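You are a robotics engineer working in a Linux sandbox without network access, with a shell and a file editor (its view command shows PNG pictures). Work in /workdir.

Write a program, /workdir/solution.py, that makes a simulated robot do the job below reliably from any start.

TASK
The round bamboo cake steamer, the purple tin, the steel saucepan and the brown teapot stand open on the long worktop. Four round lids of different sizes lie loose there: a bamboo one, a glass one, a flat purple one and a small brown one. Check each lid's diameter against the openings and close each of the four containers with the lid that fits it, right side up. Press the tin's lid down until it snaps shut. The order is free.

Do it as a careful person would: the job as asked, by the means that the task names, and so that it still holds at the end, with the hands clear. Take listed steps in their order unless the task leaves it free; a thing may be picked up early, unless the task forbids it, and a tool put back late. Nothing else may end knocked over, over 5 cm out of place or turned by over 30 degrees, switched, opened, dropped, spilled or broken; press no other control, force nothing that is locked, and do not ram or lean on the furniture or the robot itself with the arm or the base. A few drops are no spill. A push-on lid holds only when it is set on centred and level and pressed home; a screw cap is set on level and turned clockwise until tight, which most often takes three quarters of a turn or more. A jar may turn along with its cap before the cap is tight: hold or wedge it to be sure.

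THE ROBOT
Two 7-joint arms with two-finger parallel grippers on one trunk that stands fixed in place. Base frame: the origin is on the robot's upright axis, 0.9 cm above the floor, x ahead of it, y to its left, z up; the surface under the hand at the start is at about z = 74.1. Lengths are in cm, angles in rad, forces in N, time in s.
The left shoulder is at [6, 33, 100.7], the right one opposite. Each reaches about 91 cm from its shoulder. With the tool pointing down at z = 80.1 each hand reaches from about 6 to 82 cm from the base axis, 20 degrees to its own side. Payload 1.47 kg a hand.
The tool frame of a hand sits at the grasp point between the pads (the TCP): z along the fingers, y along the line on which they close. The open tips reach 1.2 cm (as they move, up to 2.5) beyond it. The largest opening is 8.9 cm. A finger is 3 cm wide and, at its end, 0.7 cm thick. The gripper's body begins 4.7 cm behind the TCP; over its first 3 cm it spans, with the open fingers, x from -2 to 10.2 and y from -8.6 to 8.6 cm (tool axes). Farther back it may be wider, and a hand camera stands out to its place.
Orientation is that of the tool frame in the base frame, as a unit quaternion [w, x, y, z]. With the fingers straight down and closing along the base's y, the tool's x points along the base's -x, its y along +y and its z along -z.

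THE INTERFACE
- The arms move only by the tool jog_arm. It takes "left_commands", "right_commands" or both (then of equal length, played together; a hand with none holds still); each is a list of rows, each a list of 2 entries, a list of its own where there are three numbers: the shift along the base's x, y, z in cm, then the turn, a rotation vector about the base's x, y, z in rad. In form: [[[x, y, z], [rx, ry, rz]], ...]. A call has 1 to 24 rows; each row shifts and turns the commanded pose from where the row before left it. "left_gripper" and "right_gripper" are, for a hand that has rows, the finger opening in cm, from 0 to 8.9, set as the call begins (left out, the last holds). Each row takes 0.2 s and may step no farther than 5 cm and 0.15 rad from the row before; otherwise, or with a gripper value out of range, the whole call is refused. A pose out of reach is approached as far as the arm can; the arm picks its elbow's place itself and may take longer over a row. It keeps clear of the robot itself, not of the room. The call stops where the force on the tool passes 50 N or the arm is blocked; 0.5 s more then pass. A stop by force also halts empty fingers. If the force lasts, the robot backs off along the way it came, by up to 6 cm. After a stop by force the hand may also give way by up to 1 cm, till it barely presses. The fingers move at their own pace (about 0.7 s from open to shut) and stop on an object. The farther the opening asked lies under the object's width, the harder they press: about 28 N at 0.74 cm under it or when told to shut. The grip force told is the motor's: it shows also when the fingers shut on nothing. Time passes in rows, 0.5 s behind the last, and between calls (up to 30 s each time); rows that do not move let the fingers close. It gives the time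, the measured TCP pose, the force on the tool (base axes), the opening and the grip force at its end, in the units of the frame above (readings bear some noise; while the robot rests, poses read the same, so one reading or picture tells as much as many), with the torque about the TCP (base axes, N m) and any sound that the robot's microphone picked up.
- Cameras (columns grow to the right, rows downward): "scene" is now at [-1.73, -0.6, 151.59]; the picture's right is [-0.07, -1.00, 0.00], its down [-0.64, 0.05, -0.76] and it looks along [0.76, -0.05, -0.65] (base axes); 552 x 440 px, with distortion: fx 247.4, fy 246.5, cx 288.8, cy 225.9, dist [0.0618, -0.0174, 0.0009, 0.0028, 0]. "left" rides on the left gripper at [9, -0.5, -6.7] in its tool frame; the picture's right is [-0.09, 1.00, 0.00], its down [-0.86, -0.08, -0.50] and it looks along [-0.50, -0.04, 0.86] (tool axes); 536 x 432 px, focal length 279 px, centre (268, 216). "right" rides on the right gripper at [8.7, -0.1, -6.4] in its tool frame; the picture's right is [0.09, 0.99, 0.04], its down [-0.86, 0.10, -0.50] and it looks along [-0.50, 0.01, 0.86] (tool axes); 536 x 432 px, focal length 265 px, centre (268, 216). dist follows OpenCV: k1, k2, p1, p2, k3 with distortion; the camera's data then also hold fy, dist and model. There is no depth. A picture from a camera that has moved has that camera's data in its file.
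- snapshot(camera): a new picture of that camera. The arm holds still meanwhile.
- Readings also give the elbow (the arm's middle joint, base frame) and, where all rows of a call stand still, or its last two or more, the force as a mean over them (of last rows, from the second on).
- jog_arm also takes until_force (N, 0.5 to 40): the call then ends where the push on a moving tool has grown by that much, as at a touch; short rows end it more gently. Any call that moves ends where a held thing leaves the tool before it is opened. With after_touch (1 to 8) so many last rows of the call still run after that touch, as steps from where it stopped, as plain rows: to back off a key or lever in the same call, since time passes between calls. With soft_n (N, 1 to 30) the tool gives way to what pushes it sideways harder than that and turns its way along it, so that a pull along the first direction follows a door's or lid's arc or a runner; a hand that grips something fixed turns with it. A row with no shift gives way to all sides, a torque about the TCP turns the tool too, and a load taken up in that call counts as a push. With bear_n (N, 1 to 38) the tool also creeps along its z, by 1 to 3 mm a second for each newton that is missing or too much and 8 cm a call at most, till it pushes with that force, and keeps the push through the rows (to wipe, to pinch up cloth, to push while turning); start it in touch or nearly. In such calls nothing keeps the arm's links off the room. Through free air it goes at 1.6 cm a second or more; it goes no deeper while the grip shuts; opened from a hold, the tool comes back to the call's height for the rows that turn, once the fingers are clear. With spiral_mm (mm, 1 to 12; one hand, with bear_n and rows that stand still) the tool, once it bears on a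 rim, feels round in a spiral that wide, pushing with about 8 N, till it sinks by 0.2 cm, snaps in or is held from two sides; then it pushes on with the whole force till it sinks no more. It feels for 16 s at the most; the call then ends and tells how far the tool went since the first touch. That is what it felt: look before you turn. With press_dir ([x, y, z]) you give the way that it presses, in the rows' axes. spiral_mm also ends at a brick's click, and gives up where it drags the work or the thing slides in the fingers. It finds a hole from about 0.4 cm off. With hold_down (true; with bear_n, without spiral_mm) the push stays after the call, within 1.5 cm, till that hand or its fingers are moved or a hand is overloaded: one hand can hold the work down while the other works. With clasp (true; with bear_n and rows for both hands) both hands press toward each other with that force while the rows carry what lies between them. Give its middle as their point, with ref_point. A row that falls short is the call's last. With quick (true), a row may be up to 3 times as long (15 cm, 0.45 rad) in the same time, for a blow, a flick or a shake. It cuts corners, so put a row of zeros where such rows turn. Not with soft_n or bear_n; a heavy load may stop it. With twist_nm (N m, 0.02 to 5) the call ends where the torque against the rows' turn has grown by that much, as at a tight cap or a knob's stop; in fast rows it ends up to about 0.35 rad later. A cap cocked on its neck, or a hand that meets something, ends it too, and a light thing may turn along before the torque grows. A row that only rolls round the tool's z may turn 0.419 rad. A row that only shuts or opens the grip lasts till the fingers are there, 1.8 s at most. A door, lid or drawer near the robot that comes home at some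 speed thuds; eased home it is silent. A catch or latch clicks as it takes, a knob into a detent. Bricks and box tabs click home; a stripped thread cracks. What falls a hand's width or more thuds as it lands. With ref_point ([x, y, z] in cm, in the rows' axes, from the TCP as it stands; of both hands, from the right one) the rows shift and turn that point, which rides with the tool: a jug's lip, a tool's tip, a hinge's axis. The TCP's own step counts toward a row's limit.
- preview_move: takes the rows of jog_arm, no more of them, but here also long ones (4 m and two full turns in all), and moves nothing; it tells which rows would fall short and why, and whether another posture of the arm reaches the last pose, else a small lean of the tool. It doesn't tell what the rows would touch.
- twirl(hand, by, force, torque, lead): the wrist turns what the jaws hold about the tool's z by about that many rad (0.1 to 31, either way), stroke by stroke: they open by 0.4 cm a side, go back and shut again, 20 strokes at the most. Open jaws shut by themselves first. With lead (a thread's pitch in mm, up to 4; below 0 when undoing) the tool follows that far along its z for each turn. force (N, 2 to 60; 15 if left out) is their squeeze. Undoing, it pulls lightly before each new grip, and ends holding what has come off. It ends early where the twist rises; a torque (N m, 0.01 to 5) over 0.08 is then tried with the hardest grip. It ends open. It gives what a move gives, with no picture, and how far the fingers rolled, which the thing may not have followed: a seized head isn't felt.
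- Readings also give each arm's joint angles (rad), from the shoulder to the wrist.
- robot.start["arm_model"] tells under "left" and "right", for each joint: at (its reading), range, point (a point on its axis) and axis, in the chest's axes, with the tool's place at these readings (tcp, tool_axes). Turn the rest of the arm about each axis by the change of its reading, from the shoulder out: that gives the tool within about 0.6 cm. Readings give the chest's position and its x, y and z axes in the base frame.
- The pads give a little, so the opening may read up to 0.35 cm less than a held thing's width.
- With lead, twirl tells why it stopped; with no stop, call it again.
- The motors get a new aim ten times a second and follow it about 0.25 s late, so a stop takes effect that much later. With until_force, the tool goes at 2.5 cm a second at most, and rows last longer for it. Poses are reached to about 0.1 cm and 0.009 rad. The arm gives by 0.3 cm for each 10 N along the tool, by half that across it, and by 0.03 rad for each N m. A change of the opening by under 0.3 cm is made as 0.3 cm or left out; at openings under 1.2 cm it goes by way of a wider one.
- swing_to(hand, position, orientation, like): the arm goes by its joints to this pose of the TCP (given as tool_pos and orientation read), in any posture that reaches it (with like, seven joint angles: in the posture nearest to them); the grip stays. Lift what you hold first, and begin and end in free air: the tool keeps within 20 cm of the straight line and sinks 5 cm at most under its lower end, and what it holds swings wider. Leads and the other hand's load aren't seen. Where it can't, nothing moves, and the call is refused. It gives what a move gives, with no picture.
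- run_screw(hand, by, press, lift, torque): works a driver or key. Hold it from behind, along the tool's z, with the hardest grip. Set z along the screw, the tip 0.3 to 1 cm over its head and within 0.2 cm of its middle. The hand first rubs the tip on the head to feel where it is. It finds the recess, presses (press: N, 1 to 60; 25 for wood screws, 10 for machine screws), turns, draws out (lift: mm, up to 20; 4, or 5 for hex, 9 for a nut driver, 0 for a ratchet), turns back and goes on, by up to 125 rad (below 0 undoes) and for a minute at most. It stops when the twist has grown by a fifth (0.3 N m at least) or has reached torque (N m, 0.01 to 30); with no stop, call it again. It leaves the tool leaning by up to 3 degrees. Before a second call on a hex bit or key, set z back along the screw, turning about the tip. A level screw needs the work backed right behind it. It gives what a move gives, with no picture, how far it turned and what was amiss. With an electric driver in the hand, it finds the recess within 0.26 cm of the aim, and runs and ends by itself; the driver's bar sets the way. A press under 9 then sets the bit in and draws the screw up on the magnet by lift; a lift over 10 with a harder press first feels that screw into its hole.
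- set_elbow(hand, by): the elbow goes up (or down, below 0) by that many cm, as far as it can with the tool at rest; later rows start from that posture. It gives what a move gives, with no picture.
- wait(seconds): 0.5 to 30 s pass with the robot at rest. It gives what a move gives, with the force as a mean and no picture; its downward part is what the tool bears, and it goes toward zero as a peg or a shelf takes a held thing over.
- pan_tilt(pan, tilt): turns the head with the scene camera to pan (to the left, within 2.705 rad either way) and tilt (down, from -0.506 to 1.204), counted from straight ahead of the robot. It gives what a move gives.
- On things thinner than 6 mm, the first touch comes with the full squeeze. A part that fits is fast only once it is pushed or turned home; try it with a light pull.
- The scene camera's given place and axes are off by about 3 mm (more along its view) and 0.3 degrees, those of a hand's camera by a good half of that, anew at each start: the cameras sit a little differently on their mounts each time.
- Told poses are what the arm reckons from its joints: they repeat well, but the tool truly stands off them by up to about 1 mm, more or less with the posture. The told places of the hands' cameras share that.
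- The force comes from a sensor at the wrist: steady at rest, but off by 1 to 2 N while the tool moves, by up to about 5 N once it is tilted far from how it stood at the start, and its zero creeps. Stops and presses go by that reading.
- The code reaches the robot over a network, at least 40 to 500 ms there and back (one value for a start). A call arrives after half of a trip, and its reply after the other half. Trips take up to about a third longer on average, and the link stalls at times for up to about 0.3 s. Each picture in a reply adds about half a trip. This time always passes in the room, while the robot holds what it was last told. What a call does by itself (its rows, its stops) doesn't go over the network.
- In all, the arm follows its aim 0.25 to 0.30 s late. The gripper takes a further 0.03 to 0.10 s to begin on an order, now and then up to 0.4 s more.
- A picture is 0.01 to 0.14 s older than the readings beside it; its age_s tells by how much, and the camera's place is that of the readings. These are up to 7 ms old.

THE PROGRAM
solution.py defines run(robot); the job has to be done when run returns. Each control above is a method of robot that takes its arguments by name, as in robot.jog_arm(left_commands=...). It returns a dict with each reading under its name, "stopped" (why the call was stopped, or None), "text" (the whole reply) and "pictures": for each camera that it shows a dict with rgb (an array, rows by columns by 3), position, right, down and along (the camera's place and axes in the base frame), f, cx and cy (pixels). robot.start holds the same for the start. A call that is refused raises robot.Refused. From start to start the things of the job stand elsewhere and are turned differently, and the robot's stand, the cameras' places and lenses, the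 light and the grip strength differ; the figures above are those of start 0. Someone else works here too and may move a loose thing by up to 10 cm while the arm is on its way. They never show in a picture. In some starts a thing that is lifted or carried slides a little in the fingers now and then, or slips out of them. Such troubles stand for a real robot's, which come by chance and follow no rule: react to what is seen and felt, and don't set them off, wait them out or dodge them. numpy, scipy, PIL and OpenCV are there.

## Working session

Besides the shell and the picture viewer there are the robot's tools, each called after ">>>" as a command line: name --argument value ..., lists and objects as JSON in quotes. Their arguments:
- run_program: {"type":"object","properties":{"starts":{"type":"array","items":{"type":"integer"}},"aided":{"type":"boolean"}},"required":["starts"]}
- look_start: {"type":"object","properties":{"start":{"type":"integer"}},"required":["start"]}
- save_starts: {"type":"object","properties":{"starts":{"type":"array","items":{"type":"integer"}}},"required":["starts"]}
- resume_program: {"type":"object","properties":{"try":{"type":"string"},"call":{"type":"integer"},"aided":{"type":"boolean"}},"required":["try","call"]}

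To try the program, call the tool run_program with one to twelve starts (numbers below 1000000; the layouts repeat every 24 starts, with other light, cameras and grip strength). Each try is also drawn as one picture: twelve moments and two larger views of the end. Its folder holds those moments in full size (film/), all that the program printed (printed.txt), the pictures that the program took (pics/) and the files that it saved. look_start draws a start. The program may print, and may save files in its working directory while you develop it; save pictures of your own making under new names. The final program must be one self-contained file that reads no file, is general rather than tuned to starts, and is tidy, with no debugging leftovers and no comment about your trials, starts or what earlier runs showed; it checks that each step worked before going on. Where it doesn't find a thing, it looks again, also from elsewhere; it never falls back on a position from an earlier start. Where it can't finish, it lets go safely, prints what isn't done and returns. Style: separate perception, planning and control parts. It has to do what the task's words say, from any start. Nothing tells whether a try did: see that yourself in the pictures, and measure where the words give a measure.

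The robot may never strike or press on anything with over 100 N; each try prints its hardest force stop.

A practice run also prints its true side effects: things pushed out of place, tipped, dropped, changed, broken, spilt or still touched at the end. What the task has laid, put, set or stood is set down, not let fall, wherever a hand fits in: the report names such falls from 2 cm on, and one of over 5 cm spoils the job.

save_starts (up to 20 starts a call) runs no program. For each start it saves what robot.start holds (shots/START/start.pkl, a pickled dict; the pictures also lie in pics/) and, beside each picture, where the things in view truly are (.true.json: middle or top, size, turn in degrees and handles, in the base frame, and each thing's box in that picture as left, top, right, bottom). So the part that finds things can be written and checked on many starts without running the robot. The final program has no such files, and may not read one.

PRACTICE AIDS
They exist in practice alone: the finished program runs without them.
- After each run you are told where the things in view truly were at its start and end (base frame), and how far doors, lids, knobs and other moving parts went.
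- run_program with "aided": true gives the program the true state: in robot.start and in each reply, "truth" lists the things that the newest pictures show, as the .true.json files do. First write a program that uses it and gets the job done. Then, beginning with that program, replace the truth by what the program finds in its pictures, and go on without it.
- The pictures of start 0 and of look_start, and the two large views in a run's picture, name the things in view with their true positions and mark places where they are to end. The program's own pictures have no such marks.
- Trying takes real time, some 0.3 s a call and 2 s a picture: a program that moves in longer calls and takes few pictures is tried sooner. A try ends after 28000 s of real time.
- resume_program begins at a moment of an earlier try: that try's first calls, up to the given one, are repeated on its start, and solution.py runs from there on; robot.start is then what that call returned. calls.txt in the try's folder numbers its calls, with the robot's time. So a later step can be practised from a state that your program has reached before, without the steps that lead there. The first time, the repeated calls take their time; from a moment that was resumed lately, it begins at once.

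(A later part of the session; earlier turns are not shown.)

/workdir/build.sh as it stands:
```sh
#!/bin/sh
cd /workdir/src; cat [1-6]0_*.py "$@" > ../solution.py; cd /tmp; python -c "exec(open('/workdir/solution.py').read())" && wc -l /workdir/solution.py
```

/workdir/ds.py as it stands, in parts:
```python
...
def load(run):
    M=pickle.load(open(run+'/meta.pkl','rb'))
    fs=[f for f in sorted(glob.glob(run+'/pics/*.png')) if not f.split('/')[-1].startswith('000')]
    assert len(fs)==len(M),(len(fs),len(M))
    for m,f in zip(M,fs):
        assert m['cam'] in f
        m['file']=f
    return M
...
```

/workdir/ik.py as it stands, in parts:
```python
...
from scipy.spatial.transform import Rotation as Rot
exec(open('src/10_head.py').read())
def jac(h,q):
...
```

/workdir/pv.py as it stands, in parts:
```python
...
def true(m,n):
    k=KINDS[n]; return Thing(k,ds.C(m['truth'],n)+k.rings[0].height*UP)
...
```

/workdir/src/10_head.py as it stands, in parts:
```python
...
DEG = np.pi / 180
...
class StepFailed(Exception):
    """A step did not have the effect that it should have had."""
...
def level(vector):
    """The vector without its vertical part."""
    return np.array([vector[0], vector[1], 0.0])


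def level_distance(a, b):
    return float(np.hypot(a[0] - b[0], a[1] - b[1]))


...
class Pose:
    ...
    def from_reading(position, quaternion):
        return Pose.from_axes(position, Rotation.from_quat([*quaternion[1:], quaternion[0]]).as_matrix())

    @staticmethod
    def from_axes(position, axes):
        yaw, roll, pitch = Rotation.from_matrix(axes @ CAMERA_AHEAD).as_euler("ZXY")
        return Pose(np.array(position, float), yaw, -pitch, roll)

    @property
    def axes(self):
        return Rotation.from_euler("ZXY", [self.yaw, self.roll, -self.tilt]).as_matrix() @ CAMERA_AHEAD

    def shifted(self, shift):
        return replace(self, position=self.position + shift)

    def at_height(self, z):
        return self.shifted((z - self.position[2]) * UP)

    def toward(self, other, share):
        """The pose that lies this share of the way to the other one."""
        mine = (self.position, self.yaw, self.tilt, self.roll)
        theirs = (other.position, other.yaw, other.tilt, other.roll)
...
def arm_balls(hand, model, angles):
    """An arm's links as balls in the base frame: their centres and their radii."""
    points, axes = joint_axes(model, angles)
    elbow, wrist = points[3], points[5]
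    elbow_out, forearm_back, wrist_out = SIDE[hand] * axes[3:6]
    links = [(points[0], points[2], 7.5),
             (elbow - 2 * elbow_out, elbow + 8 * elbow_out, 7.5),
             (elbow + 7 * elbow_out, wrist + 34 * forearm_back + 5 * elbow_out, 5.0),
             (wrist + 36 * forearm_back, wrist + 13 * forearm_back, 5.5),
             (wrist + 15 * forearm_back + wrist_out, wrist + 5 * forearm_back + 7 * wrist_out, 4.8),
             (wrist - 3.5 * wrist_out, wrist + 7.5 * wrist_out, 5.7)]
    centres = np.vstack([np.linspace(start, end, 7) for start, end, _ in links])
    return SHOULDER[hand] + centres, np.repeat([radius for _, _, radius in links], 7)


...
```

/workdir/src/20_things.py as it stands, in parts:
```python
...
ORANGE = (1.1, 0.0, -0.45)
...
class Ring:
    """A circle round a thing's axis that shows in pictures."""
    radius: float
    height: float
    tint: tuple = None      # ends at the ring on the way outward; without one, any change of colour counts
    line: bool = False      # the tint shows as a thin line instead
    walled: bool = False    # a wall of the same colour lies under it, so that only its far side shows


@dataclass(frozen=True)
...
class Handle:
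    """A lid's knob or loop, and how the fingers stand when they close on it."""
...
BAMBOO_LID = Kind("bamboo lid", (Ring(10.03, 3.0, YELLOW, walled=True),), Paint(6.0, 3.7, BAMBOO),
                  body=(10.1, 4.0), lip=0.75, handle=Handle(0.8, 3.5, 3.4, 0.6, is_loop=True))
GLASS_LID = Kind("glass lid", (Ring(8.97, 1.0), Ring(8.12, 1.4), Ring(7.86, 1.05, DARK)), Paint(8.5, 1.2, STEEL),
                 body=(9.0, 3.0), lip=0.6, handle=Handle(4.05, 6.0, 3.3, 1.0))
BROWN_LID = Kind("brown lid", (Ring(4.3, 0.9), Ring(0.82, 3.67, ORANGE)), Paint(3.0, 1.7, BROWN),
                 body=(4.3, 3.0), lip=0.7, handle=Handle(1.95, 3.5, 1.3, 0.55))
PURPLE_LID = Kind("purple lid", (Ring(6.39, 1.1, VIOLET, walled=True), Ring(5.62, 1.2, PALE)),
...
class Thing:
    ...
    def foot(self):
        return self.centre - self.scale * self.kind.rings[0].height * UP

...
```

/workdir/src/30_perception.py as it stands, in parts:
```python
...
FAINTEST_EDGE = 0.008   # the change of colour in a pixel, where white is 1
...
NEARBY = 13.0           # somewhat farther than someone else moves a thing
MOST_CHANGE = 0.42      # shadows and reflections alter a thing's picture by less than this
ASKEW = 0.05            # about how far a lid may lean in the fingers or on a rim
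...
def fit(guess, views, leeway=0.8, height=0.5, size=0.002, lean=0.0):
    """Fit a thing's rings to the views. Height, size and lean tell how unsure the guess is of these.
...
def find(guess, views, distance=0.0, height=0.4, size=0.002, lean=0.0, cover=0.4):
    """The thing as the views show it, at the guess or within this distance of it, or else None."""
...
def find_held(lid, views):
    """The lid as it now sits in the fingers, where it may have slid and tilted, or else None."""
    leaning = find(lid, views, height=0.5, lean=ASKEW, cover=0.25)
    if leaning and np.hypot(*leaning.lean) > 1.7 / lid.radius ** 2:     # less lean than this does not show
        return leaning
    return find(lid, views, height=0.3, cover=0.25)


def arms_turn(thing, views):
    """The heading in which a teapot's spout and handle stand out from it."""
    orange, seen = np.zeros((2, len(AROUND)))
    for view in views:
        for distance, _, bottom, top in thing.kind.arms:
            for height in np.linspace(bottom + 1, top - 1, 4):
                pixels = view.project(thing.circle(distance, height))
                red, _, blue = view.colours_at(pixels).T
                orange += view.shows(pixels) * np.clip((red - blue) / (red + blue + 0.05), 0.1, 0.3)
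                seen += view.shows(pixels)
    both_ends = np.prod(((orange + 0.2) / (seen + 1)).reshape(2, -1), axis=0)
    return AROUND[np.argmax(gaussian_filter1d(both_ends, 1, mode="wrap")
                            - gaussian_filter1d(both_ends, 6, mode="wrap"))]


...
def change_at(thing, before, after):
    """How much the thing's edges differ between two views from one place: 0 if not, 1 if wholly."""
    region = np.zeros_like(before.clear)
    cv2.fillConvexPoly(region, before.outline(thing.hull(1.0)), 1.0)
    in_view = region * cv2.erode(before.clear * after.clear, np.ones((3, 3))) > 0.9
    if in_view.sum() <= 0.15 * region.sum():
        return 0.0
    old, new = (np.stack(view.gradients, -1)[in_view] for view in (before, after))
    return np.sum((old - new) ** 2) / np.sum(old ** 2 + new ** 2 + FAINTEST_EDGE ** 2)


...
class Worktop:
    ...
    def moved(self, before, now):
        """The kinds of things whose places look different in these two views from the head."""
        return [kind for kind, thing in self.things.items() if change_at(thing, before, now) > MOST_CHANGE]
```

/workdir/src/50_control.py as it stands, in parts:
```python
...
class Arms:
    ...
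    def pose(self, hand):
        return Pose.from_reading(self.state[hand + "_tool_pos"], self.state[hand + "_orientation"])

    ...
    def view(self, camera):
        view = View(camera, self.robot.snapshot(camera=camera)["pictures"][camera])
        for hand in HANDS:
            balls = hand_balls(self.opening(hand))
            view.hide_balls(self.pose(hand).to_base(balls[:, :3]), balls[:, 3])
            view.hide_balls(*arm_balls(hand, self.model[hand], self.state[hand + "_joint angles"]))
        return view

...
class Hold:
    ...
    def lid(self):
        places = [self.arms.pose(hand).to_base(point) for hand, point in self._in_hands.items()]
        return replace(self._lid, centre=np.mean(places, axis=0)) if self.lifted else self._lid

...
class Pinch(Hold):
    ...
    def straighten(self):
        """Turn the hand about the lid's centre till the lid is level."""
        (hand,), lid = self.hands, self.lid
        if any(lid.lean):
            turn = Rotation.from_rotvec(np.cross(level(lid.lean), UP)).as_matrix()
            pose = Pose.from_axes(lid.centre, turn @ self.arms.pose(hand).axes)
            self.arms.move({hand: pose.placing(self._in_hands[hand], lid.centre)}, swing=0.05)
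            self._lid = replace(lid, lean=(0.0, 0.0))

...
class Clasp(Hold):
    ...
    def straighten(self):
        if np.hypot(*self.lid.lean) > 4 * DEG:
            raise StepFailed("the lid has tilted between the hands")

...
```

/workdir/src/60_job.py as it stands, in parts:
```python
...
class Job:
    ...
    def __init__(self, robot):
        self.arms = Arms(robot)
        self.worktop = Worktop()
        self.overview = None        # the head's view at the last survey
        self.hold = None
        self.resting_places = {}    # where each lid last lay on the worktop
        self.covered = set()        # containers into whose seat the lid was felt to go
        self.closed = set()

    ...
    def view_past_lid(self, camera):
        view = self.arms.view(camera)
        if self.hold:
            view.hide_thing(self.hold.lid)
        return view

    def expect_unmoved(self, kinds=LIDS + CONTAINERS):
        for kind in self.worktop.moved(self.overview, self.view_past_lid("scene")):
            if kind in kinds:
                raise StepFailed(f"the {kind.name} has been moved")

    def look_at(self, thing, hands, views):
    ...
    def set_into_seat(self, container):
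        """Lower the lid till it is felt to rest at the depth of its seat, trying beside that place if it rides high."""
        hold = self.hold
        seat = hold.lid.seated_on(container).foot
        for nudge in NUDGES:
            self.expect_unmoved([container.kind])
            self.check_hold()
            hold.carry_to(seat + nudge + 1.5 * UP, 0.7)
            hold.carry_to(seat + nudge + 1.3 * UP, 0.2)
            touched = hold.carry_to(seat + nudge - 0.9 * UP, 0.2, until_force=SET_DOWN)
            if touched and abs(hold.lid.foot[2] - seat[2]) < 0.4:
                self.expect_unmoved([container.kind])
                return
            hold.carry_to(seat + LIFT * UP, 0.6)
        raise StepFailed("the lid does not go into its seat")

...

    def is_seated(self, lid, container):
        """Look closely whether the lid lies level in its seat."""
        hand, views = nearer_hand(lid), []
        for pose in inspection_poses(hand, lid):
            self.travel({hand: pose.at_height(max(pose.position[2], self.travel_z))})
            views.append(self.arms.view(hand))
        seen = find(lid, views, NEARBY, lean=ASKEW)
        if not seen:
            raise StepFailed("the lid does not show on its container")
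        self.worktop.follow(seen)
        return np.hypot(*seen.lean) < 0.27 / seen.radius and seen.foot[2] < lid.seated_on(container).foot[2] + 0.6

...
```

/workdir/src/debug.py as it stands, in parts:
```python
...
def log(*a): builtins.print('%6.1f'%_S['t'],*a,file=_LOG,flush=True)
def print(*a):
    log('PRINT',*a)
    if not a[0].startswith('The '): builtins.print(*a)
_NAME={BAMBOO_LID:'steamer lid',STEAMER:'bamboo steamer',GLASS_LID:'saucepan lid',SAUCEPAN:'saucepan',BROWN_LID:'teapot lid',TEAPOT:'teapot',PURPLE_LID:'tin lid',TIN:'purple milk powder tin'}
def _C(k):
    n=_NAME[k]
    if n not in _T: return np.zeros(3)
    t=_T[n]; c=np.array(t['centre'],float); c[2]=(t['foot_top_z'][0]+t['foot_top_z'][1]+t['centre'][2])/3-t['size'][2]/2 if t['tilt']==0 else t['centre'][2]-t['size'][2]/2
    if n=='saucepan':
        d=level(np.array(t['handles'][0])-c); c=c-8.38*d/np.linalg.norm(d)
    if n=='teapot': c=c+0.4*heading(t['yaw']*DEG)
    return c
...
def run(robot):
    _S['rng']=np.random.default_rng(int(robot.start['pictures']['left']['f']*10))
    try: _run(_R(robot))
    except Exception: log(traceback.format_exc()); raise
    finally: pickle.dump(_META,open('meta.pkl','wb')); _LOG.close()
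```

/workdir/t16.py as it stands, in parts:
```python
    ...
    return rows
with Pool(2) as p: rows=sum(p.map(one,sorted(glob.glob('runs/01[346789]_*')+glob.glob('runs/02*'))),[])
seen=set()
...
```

```bash
cd /workdir && python - <<'E'
s=open('src/10_head.py').read()
s=s.replace("links = [(points[0], points[2], 7.5),","links = [(-8 * axes[1], 8 * axes[1], 7.0),\n             (points[0], points[2], 7.5),")
s=s.replace("(elbow + 7 * elbow_out, wrist + 34 * forearm_back + 5 * elbow_out, 5.0)","(elbow + 6 * elbow_out, wrist + 32 * forearm_back + 4 * elbow_out, 6.0)")
open('src/10_head.py','w').write(s)
s=open('src/20_things.py').read()
s=s.replace("lip=0.75, handle=Handle(0.8","lip=0.7, handle=Handle(0.8").replace("lip=0.6,","lip=0.5,").replace("lip=0.7, handle=Handle(1.95","lip=0.8, handle=Handle(1.95")
s=s.replace('''so that only its far side shows
''','''so that only its far side shows
    on_knob: bool = False
''').replace("Ring(0.82, 3.67, ORANGE)","Ring(0.82, 3.67, ORANGE, on_knob=True)")
open('src/20_things.py','w').write(s)
s=open('src/30_perception.py').read()
a=s.index('    leaning = find(lid'); b=s.index('def arms_turn')
s=s[:a]+'''    bare = replace(lid, kind=replace(lid.kind, rings=tuple(ring for ring in lid.kind.rings if not ring.on_knob)))
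    seen = find(bare, views, height=0.5, lean=ASKEW, cover=0.25)
    if not seen or seen.skew < 0.2:
        seen = find(bare, views, height=0.3, cover=0.25)
    return seen and replace(seen, kind=lid.kind)


'''+s[b:]
s=s.replace('''    old, new = (np.stack(view.gradients, -1)[in_view] for view in (before, after))
    return np.sum((old - new) ** 2) / np.sum(old ** 2 + new ** 2 + FAINTEST_EDGE ** 2)
''','''    edges, later_edges = (np.dstack(view.gradients)[in_view] / FAINTEST_EDGE for view in (before, after))
    old, new, difference = (np.sum(each ** 2, axis=1) for each in (edges, later_edges, edges - later_edges))
    return np.average(np.minimum(difference / (old + new + 6), 1), weights=np.clip(old, 1e-6, 100))
''').replace('''"""How much the thing's edges differ between two views from one place: 0 if not, 1 if wholly."""''','''"""The share of the thing's edges that have changed between two views from one place."""''').replace("MOST_CHANGE = 0.42","MOST_CHANGE = 0.45")
open('src/30_perception.py','w').write(s)
s=open('src/20_things.py').read()
s=s.replace('''    def shifted(self, shift):''','''    @property
    def skew(self):
        """How far its lean lifts its first ring on one side."""
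        return self.radius * np.hypot(*self.lean)

    def shifted(self, shift):''')
open('src/20_things.py','w').write(s)
s=open('src/50_control.py').read()
s=s.replace("if np.hypot(*self.lid.lean) > 4 * DEG:","if self.lid.skew > 0.45:").replace("if any(lid.lean):","if lid.skew:")
open('src/50_control.py','w').write(s)
s=open('src/60_job.py').read()
s=s.replace("np.hypot(*seen.lean) < 0.27 / seen.radius","seen.skew < 0.27")
s=s.replace("if touched and abs(hold.lid.foot[2] - seat[2]) < 0.4:","if touched and hold.lid.foot[2] < seat[2] + 0.35:")
s=s.replace('''        for kind in self.worktop.moved(self.overview, self.view_past_lid("scene")):
            if kind in kinds:
                raise StepFailed(f"the {kind.name} has been moved")
''','''        """Fail if such a thing seems to have moved, unless it has seemed so before and then stood where it was."""
        for kind in self.worktop.moved(self.overview, self.view_past_lid("scene")):
            place = self.worktop[kind].centre
            if kind in kinds and all(level_distance(place, doubted) > 1.0 for doubted in self.doubted_places):
                self.doubted_places.append(place)
                raise StepFailed(f"the {kind.name} seems to have been moved")
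''')
s=s.replace('''        self.hold = None
        self.resting''','''        self.doubted_places = []
        self.hold = None
        self.resting''')
open('src/60_job.py','w').write(s)
E
cat > t20.py <<'E'
from pv import *
K=BROWN_LID
variants={'now':K,'noknob':replace(K,rings=K.rings[:1])}
for run in sorted(glob.glob('runs/01[346789]_*')+glob.glob('runs/02*')):
    M=ds.load(run)
    for i,m in enumerate(M[:-1]):
        if m['tag'].startswith('is_seated') and M[i+1]['tag'].startswith('is_seated') and level_distance(true(m,'teapot').centre,m['state'][m['cam']+'_tool_pos'])<6:
            vs=[view(m),view(M[i+1])]; out=[]
            for n,k in variants.items():
                f=fit(replace(true(m,'teapot lid'),kind=k),vs,0.8,0.4,0.002,ASKEW); l=level(f.lean)
                out+=[n,l[:2]/DEG,'%.2f'%f.support,f.foot-true(m,'teapot lid').foot]
            print(run[5:],i,m['truth']['teapot lid']['tilt'],*out)
E
OMP_NUM_THREADS=1 python t20.py; ./build.sh debug.py
```

```text
013_start0 70 0 now [-0.59 -0.11] 0.64 [ 0.22  0.08 -0.35] noknob [0.25 1.15] 0.50 [ 0.38  0.02 -0.07]
014_start1 79 0 now [ 0.7  -3.02] 0.69 [ 0.12 -0.03  0.06] noknob [-0.45  0.57] 0.71 [0.09 0.02 0.05]
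014_start1 84 0 now [ 0.62 -2.95] 0.62 [ 0.1  -0.03  0.06] noknob [-0.37  0.86] 0.68 [0.08 0.02 0.01]
014_start10 73 0 now [-0.08 -0.57] 0.83 [ 0.13 -0.04  0.24] noknob [-0.56  0.88] 0.82 [ 0.13 -0.03  0.14]
014_start11 85 0 now [ 0.53 -2.3 ] 0.77 [-0.15  0.07  0.12] noknob [0.96 0.57] 0.78 [-0.14  0.11  0.1 ]
014_start2 88 0 now [-0.15 -1.02] 0.89 [ 0.09 -0.41 -0.04] noknob [0.49 0.04] 0.88 [ 0.1  -0.39 -0.04]
014_start26 288 0 now [-1.18 -1.44] 0.68 [ 0.16 -0.03 -0.2 ] noknob [-0.03  0.36] 0.62 [ 0.2   0.   -0.33]
014_start3 132 0 now [-0.2  -1.45] 0.77 [ 0.26 -0.12 -0.43] noknob [ 0.5  -0.16] 0.76 [ 0.3  -0.09 -0.5 ]
014_start4 73 0 now [-0.24 -0.45] 0.82 [ 0.2  -0.18 -0.09] noknob [ 0.92 -0.39] 0.79 [ 0.22 -0.18 -0.11]
014_start5 134 0 now [-0.23 -0.38] 0.84 [-0.04  0.02 -0.24] noknob [1.45 0.71] 0.83 [-0.01  0.04 -0.27]
014_start6 146 0 now [ 0.96 -1.5 ] 0.77 [-0.17 -0.33 -0.34] noknob [0.27 0.29] 0.74 [-0.19 -0.3  -0.38]
014_start7 115 0 now [-1.42 -0.41] 0.62 [ 0.11 -0.24  0.1 ] noknob [-0.29  0.41] 0.62 [ 0.16 -0.23 -0.06]
016_start0 70 0 now [-0.3  -0.01] 0.60 [ 0.24  0.09 -0.39] noknob [4.05 0.58] 0.42 [0.08 0.29 0.57]
016_start3 137 0 now [-0.43 -1.43] 0.73 [ 0.24 -0.16 -0.48] noknob [-1.44  0.54] 0.77 [ 0.22 -0.12 -0.55]
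017_start1 67 0 now [ 0.19 -1.27] 0.70 [ 0.19 -0.07 -0.06] noknob [0.03 0.71] 0.68 [ 0.18 -0.03 -0.15]
017_start10 67 0 now [ 0.21 -0.41] 0.84 [ 0.14 -0.05  0.24] noknob [ 0.76 -0.11] 0.79 [ 0.16 -0.05  0.14]
017_start26 67 0 now [-0.74 -1.65] 0.59 [ 0.1  -0.13 -0.16] noknob [0.69 0.01] 0.68 [ 0.16 -0.1  -0.38]
017_start4 67 0 now [ 0.08 -0.18] 0.80 [ 0.19 -0.25  0.02] noknob [-0.58  0.48] 0.71 [ 0.18 -0.24 -0.03]
017_start5 81 7 now [-5.32 -0.89] 0.79 [-0.04  0.09 -0.06] noknob [-1.84  2.22] 0.70 [0.04 0.15 0.03]
017_start5 117 6 now [-4.53  0.57] 0.80 [-0.01  0.06 -0.08] noknob [-1.17  1.75] 0.72 [ 0.07  0.08 -0.  ]
017_start5 182 0 now [ 0.07 -0.36] 0.81 [-0.12  0.08 -0.19] noknob [-0.79  1.37] 0.78 [-0.12  0.12 -0.26]
017_start6 67 0 now [-0.03 -0.73] 0.87 [-0.12 -0.32 -0.53] noknob [0.29 0.84] 0.89 [-0.12 -0.3  -0.57]
1535 /workdir/solution.py
```

>>> run_program --starts '[5,10,2,7,8,9]' --aided true

```text
start 5: the program crashed; ended at 230 s after 152 calls; force stops 0; side effects: teapot lid is still touched; picture: runs/018_start5/film.png
truly, at the start (base frame, cm): steamer lid middle [50.4, 27.6, 77.9], turned -91.0 degrees; bamboo steamer middle [74.5, 16.3, 78.9], turned -88.0 degrees; purple milk powder tin middle [74.6, -6.6, 83.7], turned 152.0 degrees; teapot lid middle [60.7, -1.7, 77.3], turned -91.0 degrees; teapot middle [49.5, -36.0, 81.2], turned -103.0 degrees; saucepan lid middle [49.4, -15.4, 78.2], turned -91.0 degrees; saucepan middle [82.5, -25.2, 80.2], turned -2.0 degrees; tin lid middle [47.9, 6.6, 75.9], turned -91.0 degrees
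truly, at the end (base frame, cm): steamer lid middle [74.6, 16.2, 84.2], turned -14.0 degrees; bamboo steamer middle [74.5, 16.3, 78.9], turned -88.0 degrees; purple milk powder tin middle [74.6, -6.6, 83.7], turned 152.0 degrees; teapot lid middle [60.8, -1.5, 81.1], turned -91.0 degrees; teapot middle [49.5, -36.0, 81.2], turned -103.0 degrees; saucepan lid middle [74.2, -24.9, 86.8], turned -4.0 degrees; saucepan middle [82.5, -25.2, 80.2], turned -2.0 degrees; tin lid middle [47.9, 6.6, 75.9], turned -91.0 degrees; top drawer middle [58.4, 5.4, 62.3], slid to 0.0 (shut 0.0, open 38.0); middle drawer middle [58.3, 5.4, 47.5], slid to 0.0 (shut 0.0, open 38.0); blunt wok scraper middle [77.5, 33.1, 76.2], turned -16.0 degrees; dish rack middle [101.9, -3.6, 81.5], turned -91.0 degrees
truly, parts that move: top drawer slides from 0 (shut) to 380 (open) mm: 0 at the start, 0 to 0 on the way, 0 at the end; dish soap pump slides from 0 (shut) to 13 (open) mm: -0 at the start, -0 to -0 on the way, -0 at the end; middle drawer slides from 0 (shut) to 380 (open) mm: 0 at the start, 0 to 0 on the way, 0 at the end; right sink cupboard door turns from 0 (shut) to 88 (open) degrees: 0 at the start, 0 to 0 on the way, 0 at the end; spray bottle trigger turns from 0 (shut) to 20 (open) degrees: -0 at the start, -0 to -0 on the way, -0 at the end; rice cooker heat dial turns from 210 (shut) to 0 (open) degrees: 210 at the start, 210 to 210 on the way, 210 at the end; dial turns from 0 (shut) to 355 (open) degrees: 0 at the start, 0 to 0 on the way, 0 at the end; food cupboard door turns from 0 (shut) to 88 (open) degrees: 0 at the start, 0 to 0 on the way, 0 at the end
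Closing the saucepan, attempt 1: the glass lid seems to have been moved.
Traceback (most recent call last):
  File "solution.py", line 1533, in run
    try: _run(_R(robot))
         ~~~~^^^^^^^^^^^
  File "solution.py", line 1453, in run
    job.do()
    ~~~~~~^^
  File "solution.py", line 1444, in do
    self.close(kind, missing)
    ~~~~~~~~~~^^^^^^^^^^^^^^^
  File "solution.py", line 1410, in close
    self.put_on(lid, worktop[kind])
    ~~~~~~~~~~~^^^^^^^^^^^^^^^^^^^^
  File "solution.py", line 1331, in put_on
    self.pick_up(grasp, lid)
    ~~~~~~~~~~~~^^^^^^^^^^^^
  File "solution.py", line 1299, in pick_up
    if not self.check_hold():
           ~~~~~~~~~~~~~~~^^
  File "solution.py", line 1278, in check_hold
    lid = find_held(hold.lid, [self.arms.view(hand) for hand in hold.hands])
  File "solution.py", line 570, in find_held
    seen = find(bare, views, height=0.5, lean=ASKEW, cover=0.25)
  File "solution.py", line 1505, in find
    log('  find',guess.kind.name,''.join(v.camera[0] for v in views),'#%d'%(len(_META)-1),w,*(['NONE',guess.foot,_C(guess.kind)] if not f else ['d',f.centre-guess.centre,'err',f.foot-_C(f.kind),'s %.3f sup %.2f cov %.2f lean %.1f'%(f.scale,f.support,f.cover,np.hypot(*f.lean)/DEG),'tt',_T.get(_NAME[f.kind],{}).get('tilt')]),'%.1fs'%(time.process_time()-t0))
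                                                                                                                                                                                       ~~^^^^^^^^
  File "solution.py", line 1471, in _C
    n=_NAME[k]
      ~~~~~^^^
KeyError: Kind(name='brown lid', rings=(Ring(radius=4.3, height=0.9, tint=None, line=False, walled=False, on_knob=False),), paint=Paint(radius=3.0, height=1.7, colour=((0, 50), (0.2, 1.0), (0.2, 9.0)), on_wall=False), body=(4.3, 3.0), arms=(), lip=0.8, handle=Handle(width=1.95, opening=3.5, tip_height=1.3, tip_behind=0.55, is_loop=False), snaps=False)

start 10: the program crashed; ended at 175 s after 127 calls; force stops 0; side effects: teapot lid is still touched; picture: runs/018_start10/film.png
truly, at the start (base frame, cm): steamer lid middle [54.2, 35.5, 76.6], turned 123.0 degrees; bamboo steamer middle [79.5, 14.1, 77.6], turned -83.0 degrees; purple milk powder tin middle [78.2, -4.2, 82.5], turned -17.0 degrees; teapot lid middle [64.7, -3.8, 76.1], turned -94.0 degrees; teapot middle [46.2, -44.3, 80.0], turned -95.0 degrees; saucepan lid middle [52.8, -17.0, 77.0], turned -94.0 degrees; saucepan middle [85.4, -27.2, 78.9], turned -13.0 degrees; tin lid middle [52.2, 5.0, 74.7], turned -94.0 degrees
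truly, at the end (base frame, cm): steamer lid middle [79.6, 13.9, 83.0], turned 166.0 degrees; bamboo steamer middle [79.5, 14.1, 77.6], turned -83.0 degrees; purple milk powder tin middle [78.2, -4.2, 82.5], turned -17.0 degrees; teapot lid middle [64.9, -3.7, 79.8], turned -94.0 degrees; teapot middle [46.2, -44.3, 80.0], turned -95.0 degrees; saucepan lid middle [77.2, -25.2, 85.6], turned -106.0 degrees; saucepan middle [85.4, -27.2, 78.9], turned -13.0 degrees; tin lid middle [52.2, 5.0, 74.7], turned -94.0 degrees; top drawer middle [62.7, 3.3, 61.0], slid to 0.0 (shut 0.0, open 38.0); middle drawer middle [62.6, 3.4, 46.3], slid to 0.0 (shut 0.0, open 38.0); dish rack middle [105.7, -7.5, 80.0], turned -94.0 degrees; blunt wok scraper middle [79.1, 35.1, 75.0], turned -24.0 degrees; spray bottle trigger middle [82.1, 46.7, 96.6], turned to -0.0 degrees (shut 0.0, open 20.0)
truly, parts that move: spray bottle trigger turns from 0 (shut) to 20 (open) degrees: -0 at the start, -0 to -0 on the way, -0 at the end; top drawer slides from 0 (shut) to 380 (open) mm: 0 at the start, 0 to 0 on the way, 0 at the end; right sink cupboard door turns from 0 (shut) to 88 (open) degrees: 0 at the start, 0 to 0 on the way, 0 at the end; rice cooker heat dial turns from 210 (shut) to 0 (open) degrees: 210 at the start, 210 to 210 on the way, 210 at the end; dial turns from 0 (shut) to 355 (open) degrees: 0 at the start, 0 to 0 on the way, 0 at the end; middle drawer slides from 0 (shut) to 380 (open) mm: 0 at the start, 0 to 0 on the way, 0 at the end; food cupboard door turns from 0 (shut) to 88 (open) degrees: 0 at the start, 0 to 0 on the way, 0 at the end
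Traceback (most recent call last):
  File "solution.py", line 1533, in run
    try: _run(_R(robot))
         ~~~~^^^^^^^^^^^
  File "solution.py", line 1453, in run
    job.do()
    ~~~~~~^^
  File "solution.py", line 1444, in do
    self.close(kind, missing)
    ~~~~~~~~~~^^^^^^^^^^^^^^^
  File "solution.py", line 1410, in close
    self.put_on(lid, worktop[kind])
    ~~~~~~~~~~~^^^^^^^^^^^^^^^^^^^^
  File "solution.py", line 1331, in put_on
    self.pick_up(grasp, lid)
    ~~~~~~~~~~~~^^^^^^^^^^^^
  File "solution.py", line 1299, in pick_up
    if not self.check_hold():
           ~~~~~~~~~~~~~~~^^
  File "solution.py", line 1278, in check_hold
    lid = find_held(hold.lid, [self.arms.view(hand) for hand in hold.hands])
  File "solution.py", line 570, in find_held
    seen = find(bare, views, height=0.5, lean=ASKEW, cover=0.25)
  File "solution.py", line 1505, in find
    log('  find',guess.kind.name,''.join(v.camera[0] for v in views),'#%d'%(len(_META)-1),w,*(['NONE',guess.foot,_C(guess.kind)] if not f else ['d',f.centre-guess.centre,'err',f.foot-_C(f.kind),'s %.3f sup %.2f cov %.2f lean %.1f'%(f.scale,f.support,f.cover,np.hypot(*f.lean)/DEG),'tt',_T.get(_NAME[f.kind],{}).get('tilt')]),'%.1fs'%(time.process_time()-t0))
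                                                                                                                                                                                       ~~^^^^^^^^
  File "solution.py", line 1471, in _C
    n=_NAME[k]
      ~~~~~^^^
KeyError: Kind(name='brown lid', rings=(Ring(radius=4.3, height=0.9, tint=None, line=False, walled=False, on_knob=False),), paint=Paint(radius=3.0, height=1.7, colour=((0, 50), (0.2, 1.0), (0.2, 9.0)), on_wall=False), body=(4.3, 3.0), arms=(), lip=0.8, handle=Handle(width=1.95, opening=3.5, tip_height=1.3, tip_behind=0.55, is_loop=False), snaps=False)

start 2: the program crashed; ended at 166 s after 124 calls; force stops 0; side effects: teapot lid is still touched; picture: runs/018_start2/film.png
truly, at the start (base frame, cm): steamer lid middle [51.5, 33.4, 78.1], turned -177.0 degrees; bamboo steamer middle [75.5, 28.2, 79.1], turned -68.0 degrees; purple milk powder tin middle [79.1, 10.3, 83.9], turned -92.0 degrees; teapot lid middle [66.0, 11.3, 77.5], turned -87.0 degrees; teapot middle [57.5, -23.0, 81.4], turned -79.0 degrees; saucepan lid middle [55.0, -6.4, 78.4], turned -86.0 degrees; saucepan middle [89.6, -14.4, 80.4], turned 5.0 degrees; tin lid middle [51.6, 15.5, 76.1], turned -86.0 degrees
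truly, at the end (base frame, cm): steamer lid middle [75.5, 28.3, 84.4], turned 176.0 degrees; bamboo steamer middle [75.5, 28.2, 79.1], turned -68.0 degrees; purple milk powder tin middle [79.1, 10.3, 83.9], turned -92.0 degrees; teapot lid middle [66.4, 11.2, 81.4], turned -87.0 degrees; teapot middle [57.5, -23.0, 81.4], turned -79.0 degrees; saucepan lid middle [81.2, -15.1, 87.0], turned -12.0 degrees; saucepan middle [89.6, -14.4, 80.4], turned 5.0 degrees; tin lid middle [51.6, 15.5, 76.1], turned -86.0 degrees; top drawer middle [62.1, 15.1, 62.5], slid to 0.0 (shut 0.0, open 38.0); middle drawer middle [62.1, 15.1, 47.7], slid to -0.0 (shut 0.0, open 38.0); dish rack middle [106.2, 10.0, 81.5], turned -86.0 degrees; blunt wok scraper middle [75.6, 50.0, 76.5], turned -20.0 degrees
truly, parts that move: top drawer slides from 0 (shut) to 380 (open) mm: 0 at the start, 0 to 0 on the way, 0 at the end; middle drawer slides from 0 (shut) to 380 (open) mm: -0 at the start, -0 to -0 on the way, -0 at the end; right sink cupboard door turns from 0 (shut) to 88 (open) degrees: 0 at the start, 0 to 0 on the way, 0 at the end; dish soap pump slides from 0 (shut) to 13 (open) mm: -0 at the start, -0 to -0 on the way, -0 at the end; rice cooker heat dial turns from 210 (shut) to 0 (open) degrees: 210 at the start, 210 to 210 on the way, 210 at the end; dial turns from 0 (shut) to 355 (open) degrees: 0 at the start, 0 to 0 on the way, 0 at the end; food cupboard door turns from 0 (shut) to 88 (open) degrees: 0 at the start, 0 to 0 on the way, 0 at the end
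Traceback (most recent call last):
  File "solution.py", line 1533, in run
    try: _run(_R(robot))
         ~~~~^^^^^^^^^^^
  File "solution.py", line 1453, in run
    job.do()
    ~~~~~~^^
  File "solution.py", line 1444, in do
    self.close(kind, missing)
    ~~~~~~~~~~^^^^^^^^^^^^^^^
  File "solution.py", line 1410, in close
    self.put_on(lid, worktop[kind])
    ~~~~~~~~~~~^^^^^^^^^^^^^^^^^^^^
  File "solution.py", line 1331, in put_on
    self.pick_up(grasp, lid)
    ~~~~~~~~~~~~^^^^^^^^^^^^
  File "solution.py", line 1299, in pick_up
    if not self.check_hold():
           ~~~~~~~~~~~~~~~^^
  File "solution.py", line 1278, in check_hold
    lid = find_held(hold.lid, [self.arms.view(hand) for hand in hold.hands])
  File "solution.py", line 570, in find_held
    seen = find(bare, views, height=0.5, lean=ASKEW, cover=0.25)
  File "solution.py", line 1505, in find
    log('  find',guess.kind.name,''.join(v.camera[0] for v in views),'#%d'%(len(_META)-1),w,*(['NONE',guess.foot,_C(guess.kind)] if not f else ['d',f.centre-guess.centre,'err',f.foot-_C(f.kind),'s %.3f sup %.2f cov %.2f lean %.1f'%(f.scale,f.support,f.cover,np.hypot(*f.lean)/DEG),'tt',_T.get(_NAME[f.kind],{}).get('tilt')]),'%.1fs'%(time.process_time()-t0))
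                                                                                                                                                                                       ~~^^^^^^^^
  File "solution.py", line 1471, in _C
    n=_NAME[k]
      ~~~~~^^^
KeyError: Kind(name='brown lid', rings=(Ring(radius=4.3, height=0.9, tint=None, line=False, walled=False, on_knob=False),), paint=Paint(radius=3.0, height=1.7, colour=((0, 50), (0.2, 1.0), (0.2, 9.0)), on_wall=False), body=(4.3, 3.0), arms=(), lip=0.8, handle=Handle(width=1.95, opening=3.5, tip_height=1.3, tip_behind=0.55, is_loop=False), snaps=False)

start 7: the program crashed; ended at 244 s after 149 calls; force stops 0; side effects: teapot lid is still touched; picture: runs/018_start7/film.png
truly, at the start (base frame, cm): steamer lid middle [43.7, 36.7, 78.0], turned 12.0 degrees; bamboo steamer middle [71.2, 19.4, 79.0], turned -102.0 degrees; purple milk powder tin middle [73.1, -1.1, 83.9], turned -89.0 degrees; teapot lid middle [58.1, 0.5, 77.5], turned -89.0 degrees; teapot middle [47.3, -34.6, 81.4], turned -76.0 degrees; saucepan lid middle [47.4, -13.7, 78.4], turned -89.0 degrees; saucepan middle [79.3, -22.3, 80.3], turned -2.0 degrees; tin lid middle [44.9, 8.2, 76.1], turned -89.0 degrees
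truly, at the end (base frame, cm): steamer lid middle [71.3, 19.2, 84.4], turned -12.0 degrees; bamboo steamer middle [71.2, 19.4, 79.0], turned -102.0 degrees; purple milk powder tin middle [73.1, -1.1, 83.9], turned -89.0 degrees; teapot lid middle [58.4, 0.4, 81.3], turned -88.0 degrees; teapot middle [47.3, -34.6, 81.4], turned -76.0 degrees; saucepan lid middle [70.9, -22.0, 87.0], turned -104.0 degrees; saucepan middle [79.3, -22.3, 80.3], turned -2.0 degrees; tin lid middle [44.9, 8.2, 76.1], turned -89.0 degrees; top drawer middle [55.5, 7.5, 62.4], slid to 0.0 (shut 0.0, open 38.0); middle drawer middle [55.4, 7.5, 47.7], slid to 0.0 (shut 0.0, open 38.0); blunt wok scraper middle [72.4, 35.6, 76.4], turned -8.0 degrees; dish rack middle [99.3, 0.5, 81.6], turned -89.0 degrees; spray bottle middle [72.2, 51.6, 88.9], turned -142.0 degrees
truly, parts that move: dish soap pump slides from 0 (shut) to 13 (open) mm: -0 at the start, -0 to -0 on the way, -0 at the end; top drawer slides from 0 (shut) to 380 (open) mm: 0 at the start, 0 to 0 on the way, 0 at the end; right sink cupboard door turns from 0 (shut) to 88 (open) degrees: 0 at the start, 0 to 0 on the way, 0 at the end; middle drawer slides from 0 (shut) to 380 (open) mm: 0 at the start, 0 to 0 on the way, 0 at the end; rice cooker heat dial turns from 210 (shut) to 0 (open) degrees: 210 at the start, 210 to 210 on the way, 210 at the end; dial turns from 0 (shut) to 355 (open) degrees: 0 at the start, 0 to 0 on the way, 0 at the end; food cupboard door turns from 0 (shut) to 88 (open) degrees: 0 at the start, 0 to 0 on the way, 0 at the end
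Closing the steamer, attempt 1: the bamboo lid seems to have been moved.
Traceback (most recent call last):
  File "solution.py", line 1533, in run
    try: _run(_R(robot))
         ~~~~^^^^^^^^^^^
  File "solution.py", line 1453, in run
    job.do()
    ~~~~~~^^
  File "solution.py", line 1444, in do
    self.close(kind, missing)
    ~~~~~~~~~~^^^^^^^^^^^^^^^
  File "solution.py", line 1410, in close
    self.put_on(lid, worktop[kind])
    ~~~~~~~~~~~^^^^^^^^^^^^^^^^^^^^
  File "solution.py", line 1331, in put_on
    self.pick_up(grasp, lid)
    ~~~~~~~~~~~~^^^^^^^^^^^^
  File "solution.py", line 1299, in pick_up
    if not self.check_hold():
           ~~~~~~~~~~~~~~~^^
  File "solution.py", line 1278, in check_hold
    lid = find_held(hold.lid, [self.arms.view(hand) for hand in hold.hands])
  File "solution.py", line 570, in find_held
    seen = find(bare, views, height=0.5, lean=ASKEW, cover=0.25)
  File "solution.py", line 1505, in find
    log('  find',guess.kind.name,''.join(v.camera[0] for v in views),'#%d'%(len(_META)-1),w,*(['NONE',guess.foot,_C(guess.kind)] if not f else ['d',f.centre-guess.centre,'err',f.foot-_C(f.kind),'s %.3f sup %.2f cov %.2f lean %.1f'%(f.scale,f.support,f.cover,np.hypot(*f.lean)/DEG),'tt',_T.get(_NAME[f.kind],{}).get('tilt')]),'%.1fs'%(time.process_time()-t0))
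                                                                                                                                                                                       ~~^^^^^^^^
  File "solution.py", line 1471, in _C
    n=_NAME[k]
      ~~~~~^^^
KeyError: Kind(name='brown lid', rings=(Ring(radius=4.3, height=0.9, tint=None, line=False, walled=False, on_knob=False),), paint=Paint(radius=3.0, height=1.7, colour=((0, 50), (0.2, 1.0), (0.2, 9.0)), on_wall=False), body=(4.3, 3.0), arms=(), lip=0.8, handle=Handle(width=1.95, opening=3.5, tip_height=1.3, tip_behind=0.55, is_loop=False), snaps=False)

start 8: the program crashed; ended at 167 s after 128 calls; force stops 0; side effects: teapot lid is still touched; picture: runs/018_start8/film.png
truly, at the start (base frame, cm): steamer lid middle [52.1, 42.9, 76.8], turned 7.0 degrees; bamboo steamer middle [76.7, 26.0, 77.8], turned 17.0 degrees; purple milk powder tin middle [80.6, 6.3, 82.6], turned -88.0 degrees; teapot lid middle [65.5, 7.7, 76.2], turned -88.0 degrees; teapot middle [55.6, -25.4, 80.2], turned -103.0 degrees; saucepan lid middle [55.1, -6.7, 77.2], turned -88.0 degrees; saucepan middle [87.6, -14.1, 79.1], turned -7.0 degrees; tin lid middle [52.2, 15.2, 74.8], turned -88.0 degrees
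truly, at the end (base frame, cm): steamer lid middle [76.7, 26.0, 83.1], turned -6.0 degrees; bamboo steamer middle [76.7, 26.0, 77.8], turned 17.0 degrees; purple milk powder tin middle [80.6, 6.3, 82.6], turned -88.0 degrees; teapot lid middle [65.7, 7.7, 79.8], turned -86.0 degrees; teapot middle [55.6, -25.4, 80.2], turned -103.0 degrees; saucepan lid middle [79.3, -13.2, 85.8], turned -68.0 degrees; saucepan middle [87.6, -14.1, 79.1], turned -7.0 degrees; tin lid middle [52.2, 15.2, 74.8], turned -88.0 degrees; top drawer middle [62.8, 14.6, 61.2], slid to 0.0 (shut 0.0, open 38.0); middle drawer middle [62.7, 14.6, 46.4], slid to 0.0 (shut 0.0, open 38.0); dish rack middle [106.7, 8.3, 80.2], turned -88.0 degrees; blunt wok scraper middle [76.2, 48.4, 75.2], turned -22.0 degrees
truly, parts that move: spray bottle trigger turns from 0 (shut) to 20 (open) degrees: -0 at the start, -0 to -0 on the way, -0 at the end; dish soap pump slides from 0 (shut) to 13 (open) mm: -0 at the start, -0 to -0 on the way, -0 at the end; top drawer slides from 0 (shut) to 380 (open) mm: 0 at the start, 0 to 0 on the way, 0 at the end; right sink cupboard door turns from 0 (shut) to 88 (open) degrees: 0 at the start, 0 to 0 on the way, 0 at the end; rice cooker heat dial turns from 210 (shut) to 0 (open) degrees: 210 at the start, 210 to 210 on the way, 210 at the end; dial turns from 0 (shut) to 355 (open) degrees: 0 at the start, 0 to 0 on the way, 0 at the end; middle drawer slides from 0 (shut) to 380 (open) mm: 0 at the start, 0 to 0 on the way, 0 at the end; food cupboard door turns from 0 (shut) to 88 (open) degrees: 0 at the start, 0 to 0 on the way, 0 at the end
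Traceback (most recent call last):
  File "solution.py", line 1533, in run
    try: _run(_R(robot))
         ~~~~^^^^^^^^^^^
  File "solution.py", line 1453, in run
    job.do()
    ~~~~~~^^
  File "solution.py", line 1444, in do
    self.close(kind, missing)
    ~~~~~~~~~~^^^^^^^^^^^^^^^
  File "solution.py", line 1410, in close
    self.put_on(lid, worktop[kind])
    ~~~~~~~~~~~^^^^^^^^^^^^^^^^^^^^
  File "solution.py", line 1331, in put_on
    self.pick_up(grasp, lid)
    ~~~~~~~~~~~~^^^^^^^^^^^^
  File "solution.py", line 1299, in pick_up
    if not self.check_hold():
           ~~~~~~~~~~~~~~~^^
  File "solution.py", line 1278, in check_hold
    lid = find_held(hold.lid, [self.arms.view(hand) for hand in hold.hands])
  File "solution.py", line 570, in find_held
    seen = find(bare, views, height=0.5, lean=ASKEW, cover=0.25)
  File "solution.py", line 1505, in find
    log('  find',guess.kind.name,''.join(v.camera[0] for v in views),'#%d'%(len(_META)-1),w,*(['NONE',guess.foot,_C(guess.kind)] if not f else ['d',f.centre-guess.centre,'err',f.foot-_C(f.kind),'s %.3f sup %.2f cov %.2f lean %.1f'%(f.scale,f.support,f.cover,np.hypot(*f.lean)/DEG),'tt',_T.get(_NAME[f.kind],{}).get('tilt')]),'%.1fs'%(time.process_time()-t0))
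                                                                                                                                                                                       ~~^^^^^^^^
  File "solution.py", line 1471, in _C
    n=_NAME[k]
      ~~~~~^^^
KeyError: Kind(name='brown lid', rings=(Ring(radius=4.3, height=0.9, tint=None, line=False, walled=False, on_knob=False),), paint=Paint(radius=3.0, height=1.7, colour=((0, 50), (0.2, 1.0), (0.2, 9.0)), on_wall=False), body=(4.3, 3.0), arms=(), lip=0.8, handle=Handle(width=1.95, opening=3.5, tip_height=1.3, tip_behind=0.55, is_loop=False), snaps=False)

start 9: the program crashed; ended at 180 s after 126 calls; force stops 0; side effects: teapot lid is still touched; picture: runs/018_start9/film.png
truly, at the start (base frame, cm): steamer lid middle [47.0, 37.8, 78.4], turned 76.0 degrees; bamboo steamer middle [74.9, 21.6, 79.4], turned -74.0 degrees; purple milk powder tin middle [78.5, 3.1, 84.2], turned -173.0 degrees; teapot lid middle [64.0, 1.5, 77.8], turned -85.0 degrees; teapot middle [56.5, -32.9, 81.8], turned -66.0 degrees; saucepan lid middle [54.3, -13.4, 78.7], turned -85.0 degrees; saucepan middle [87.2, -20.9, 80.7], turned -3.0 degrees; tin lid middle [50.4, 8.4, 76.4], turned -85.0 degrees
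truly, at the end (base frame, cm): steamer lid middle [74.9, 21.7, 84.7], turned -9.0 degrees; bamboo steamer middle [74.9, 21.6, 79.4], turned -74.0 degrees; purple milk powder tin middle [78.5, 3.1, 84.2], turned -173.0 degrees; teapot lid middle [64.1, 1.6, 81.6], turned -85.0 degrees; teapot middle [56.5, -32.9, 81.8], turned -66.0 degrees; saucepan lid middle [78.8, -20.5, 87.3], turned -112.0 degrees; saucepan middle [87.2, -20.9, 80.7], turned -3.0 degrees; tin lid middle [50.4, 8.4, 76.4], turned -85.0 degrees; top drawer middle [61.0, 8.3, 62.8], slid to 0.0 (shut 0.0, open 38.0); middle drawer middle [60.9, 8.3, 48.0], slid to 0.0 (shut 0.0, open 38.0); blunt wok scraper middle [82.4, 39.3, 76.8], turned 10.0 degrees; dish rack middle [105.2, 4.0, 81.7], turned -85.0 degrees
truly, parts that move: spray bottle trigger turns from 0 (shut) to 20 (open) degrees: -0 at the start, -0 to -0 on the way, -0 at the end; dish soap pump slides from 0 (shut) to 13 (open) mm: -0 at the start, -0 to -0 on the way, -0 at the end; top drawer slides from 0 (shut) to 380 (open) mm: 0 at the start, 0 to 0 on the way, 0 at the end; right sink cupboard door turns from 0 (shut) to 88 (open) degrees: 0 at the start, 0 to 0 on the way, 0 at the end; rice cooker heat dial turns from 210 (shut) to 0 (open) degrees: 210 at the start, 210 to 210 on the way, 210 at the end; dial turns from 0 (shut) to 355 (open) degrees: 0 at the start, 0 to 0 on the way, 0 at the end; middle drawer slides from 0 (shut) to 380 (open) mm: 0 at the start, 0 to 0 on the way, 0 at the end; food cupboard door turns from 0 (shut) to 88 (open) degrees: 0 at the start, 0 to 0 on the way, 0 at the end
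Traceback (most recent call last):
  File "solution.py", line 1533, in run
    try: _run(_R(robot))
         ~~~~^^^^^^^^^^^
  File "solution.py", line 1453, in run
    job.do()
    ~~~~~~^^
  File "solution.py", line 1444, in do
    self.close(kind, missing)
    ~~~~~~~~~~^^^^^^^^^^^^^^^
  File "solution.py", line 1410, in close
    self.put_on(lid, worktop[kind])
    ~~~~~~~~~~~^^^^^^^^^^^^^^^^^^^^
  File "solution.py", line 1331, in put_on
    self.pick_up(grasp, lid)
    ~~~~~~~~~~~~^^^^^^^^^^^^
  File "solution.py", line 1299, in pick_up
    if not self.check_hold():
           ~~~~~~~~~~~~~~~^^
  File "solution.py", line 1278, in check_hold
    lid = find_held(hold.lid, [self.arms.view(hand) for hand in hold.hands])
  File "solution.py", line 570, in find_held
    seen = find(bare, views, height=0.5, lean=ASKEW, cover=0.25)
  File "solution.py", line 1505, in find
    log('  find',guess.kind.name,''.join(v.camera[0] for v in views),'#%d'%(len(_META)-1),w,*(['NONE',guess.foot,_C(guess.kind)] if not f else ['d',f.centre-guess.centre,'err',f.foot-_C(f.kind),'s %.3f sup %.2f cov %.2f lean %.1f'%(f.scale,f.support,f.cover,np.hypot(*f.lean)/DEG),'tt',_T.get(_NAME[f.kind],{}).get('tilt')]),'%.1fs'%(time.process_time()-t0))
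                                                                                                                                                                                       ~~^^^^^^^^
  File "solution.py", line 1471, in _C
    n=_NAME[k]
      ~~~~~^^^
KeyError: Kind(name='brown lid', rings=(Ring(radius=4.3, height=0.9, tint=None, line=False, walled=False, on_knob=False),), paint=Paint(radius=3.0, height=1.7, colour=((0, 50), (0.2, 1.0), (0.2, 9.0)), on_wall=False), body=(4.3, 3.0), arms=(), lip=0.8, handle=Handle(width=1.95, opening=3.5, tip_height=1.3, tip_behind=0.55, is_loop=False), snaps=False)
```

```bash
cd /workdir && python - <<'E'
s=open('src/debug.py').read()
s=s.replace("def _C(k):","""class _N(dict):
    def __missing__(s,k): return next(v for a,v in s.items() if a.name==k.name)
_NAME=_N(_NAME)
def _C(k):""")
s=s.replace("log(traceback.format_exc()); raise","log(traceback.format_exc()); builtins.print('CRASH',traceback.format_exc()[-300:])")
open('src/debug.py','w').write(s)
E
rm -rf runs/018_*; ./build.sh debug.py
```

```text
1538 /workdir/solution.py
```

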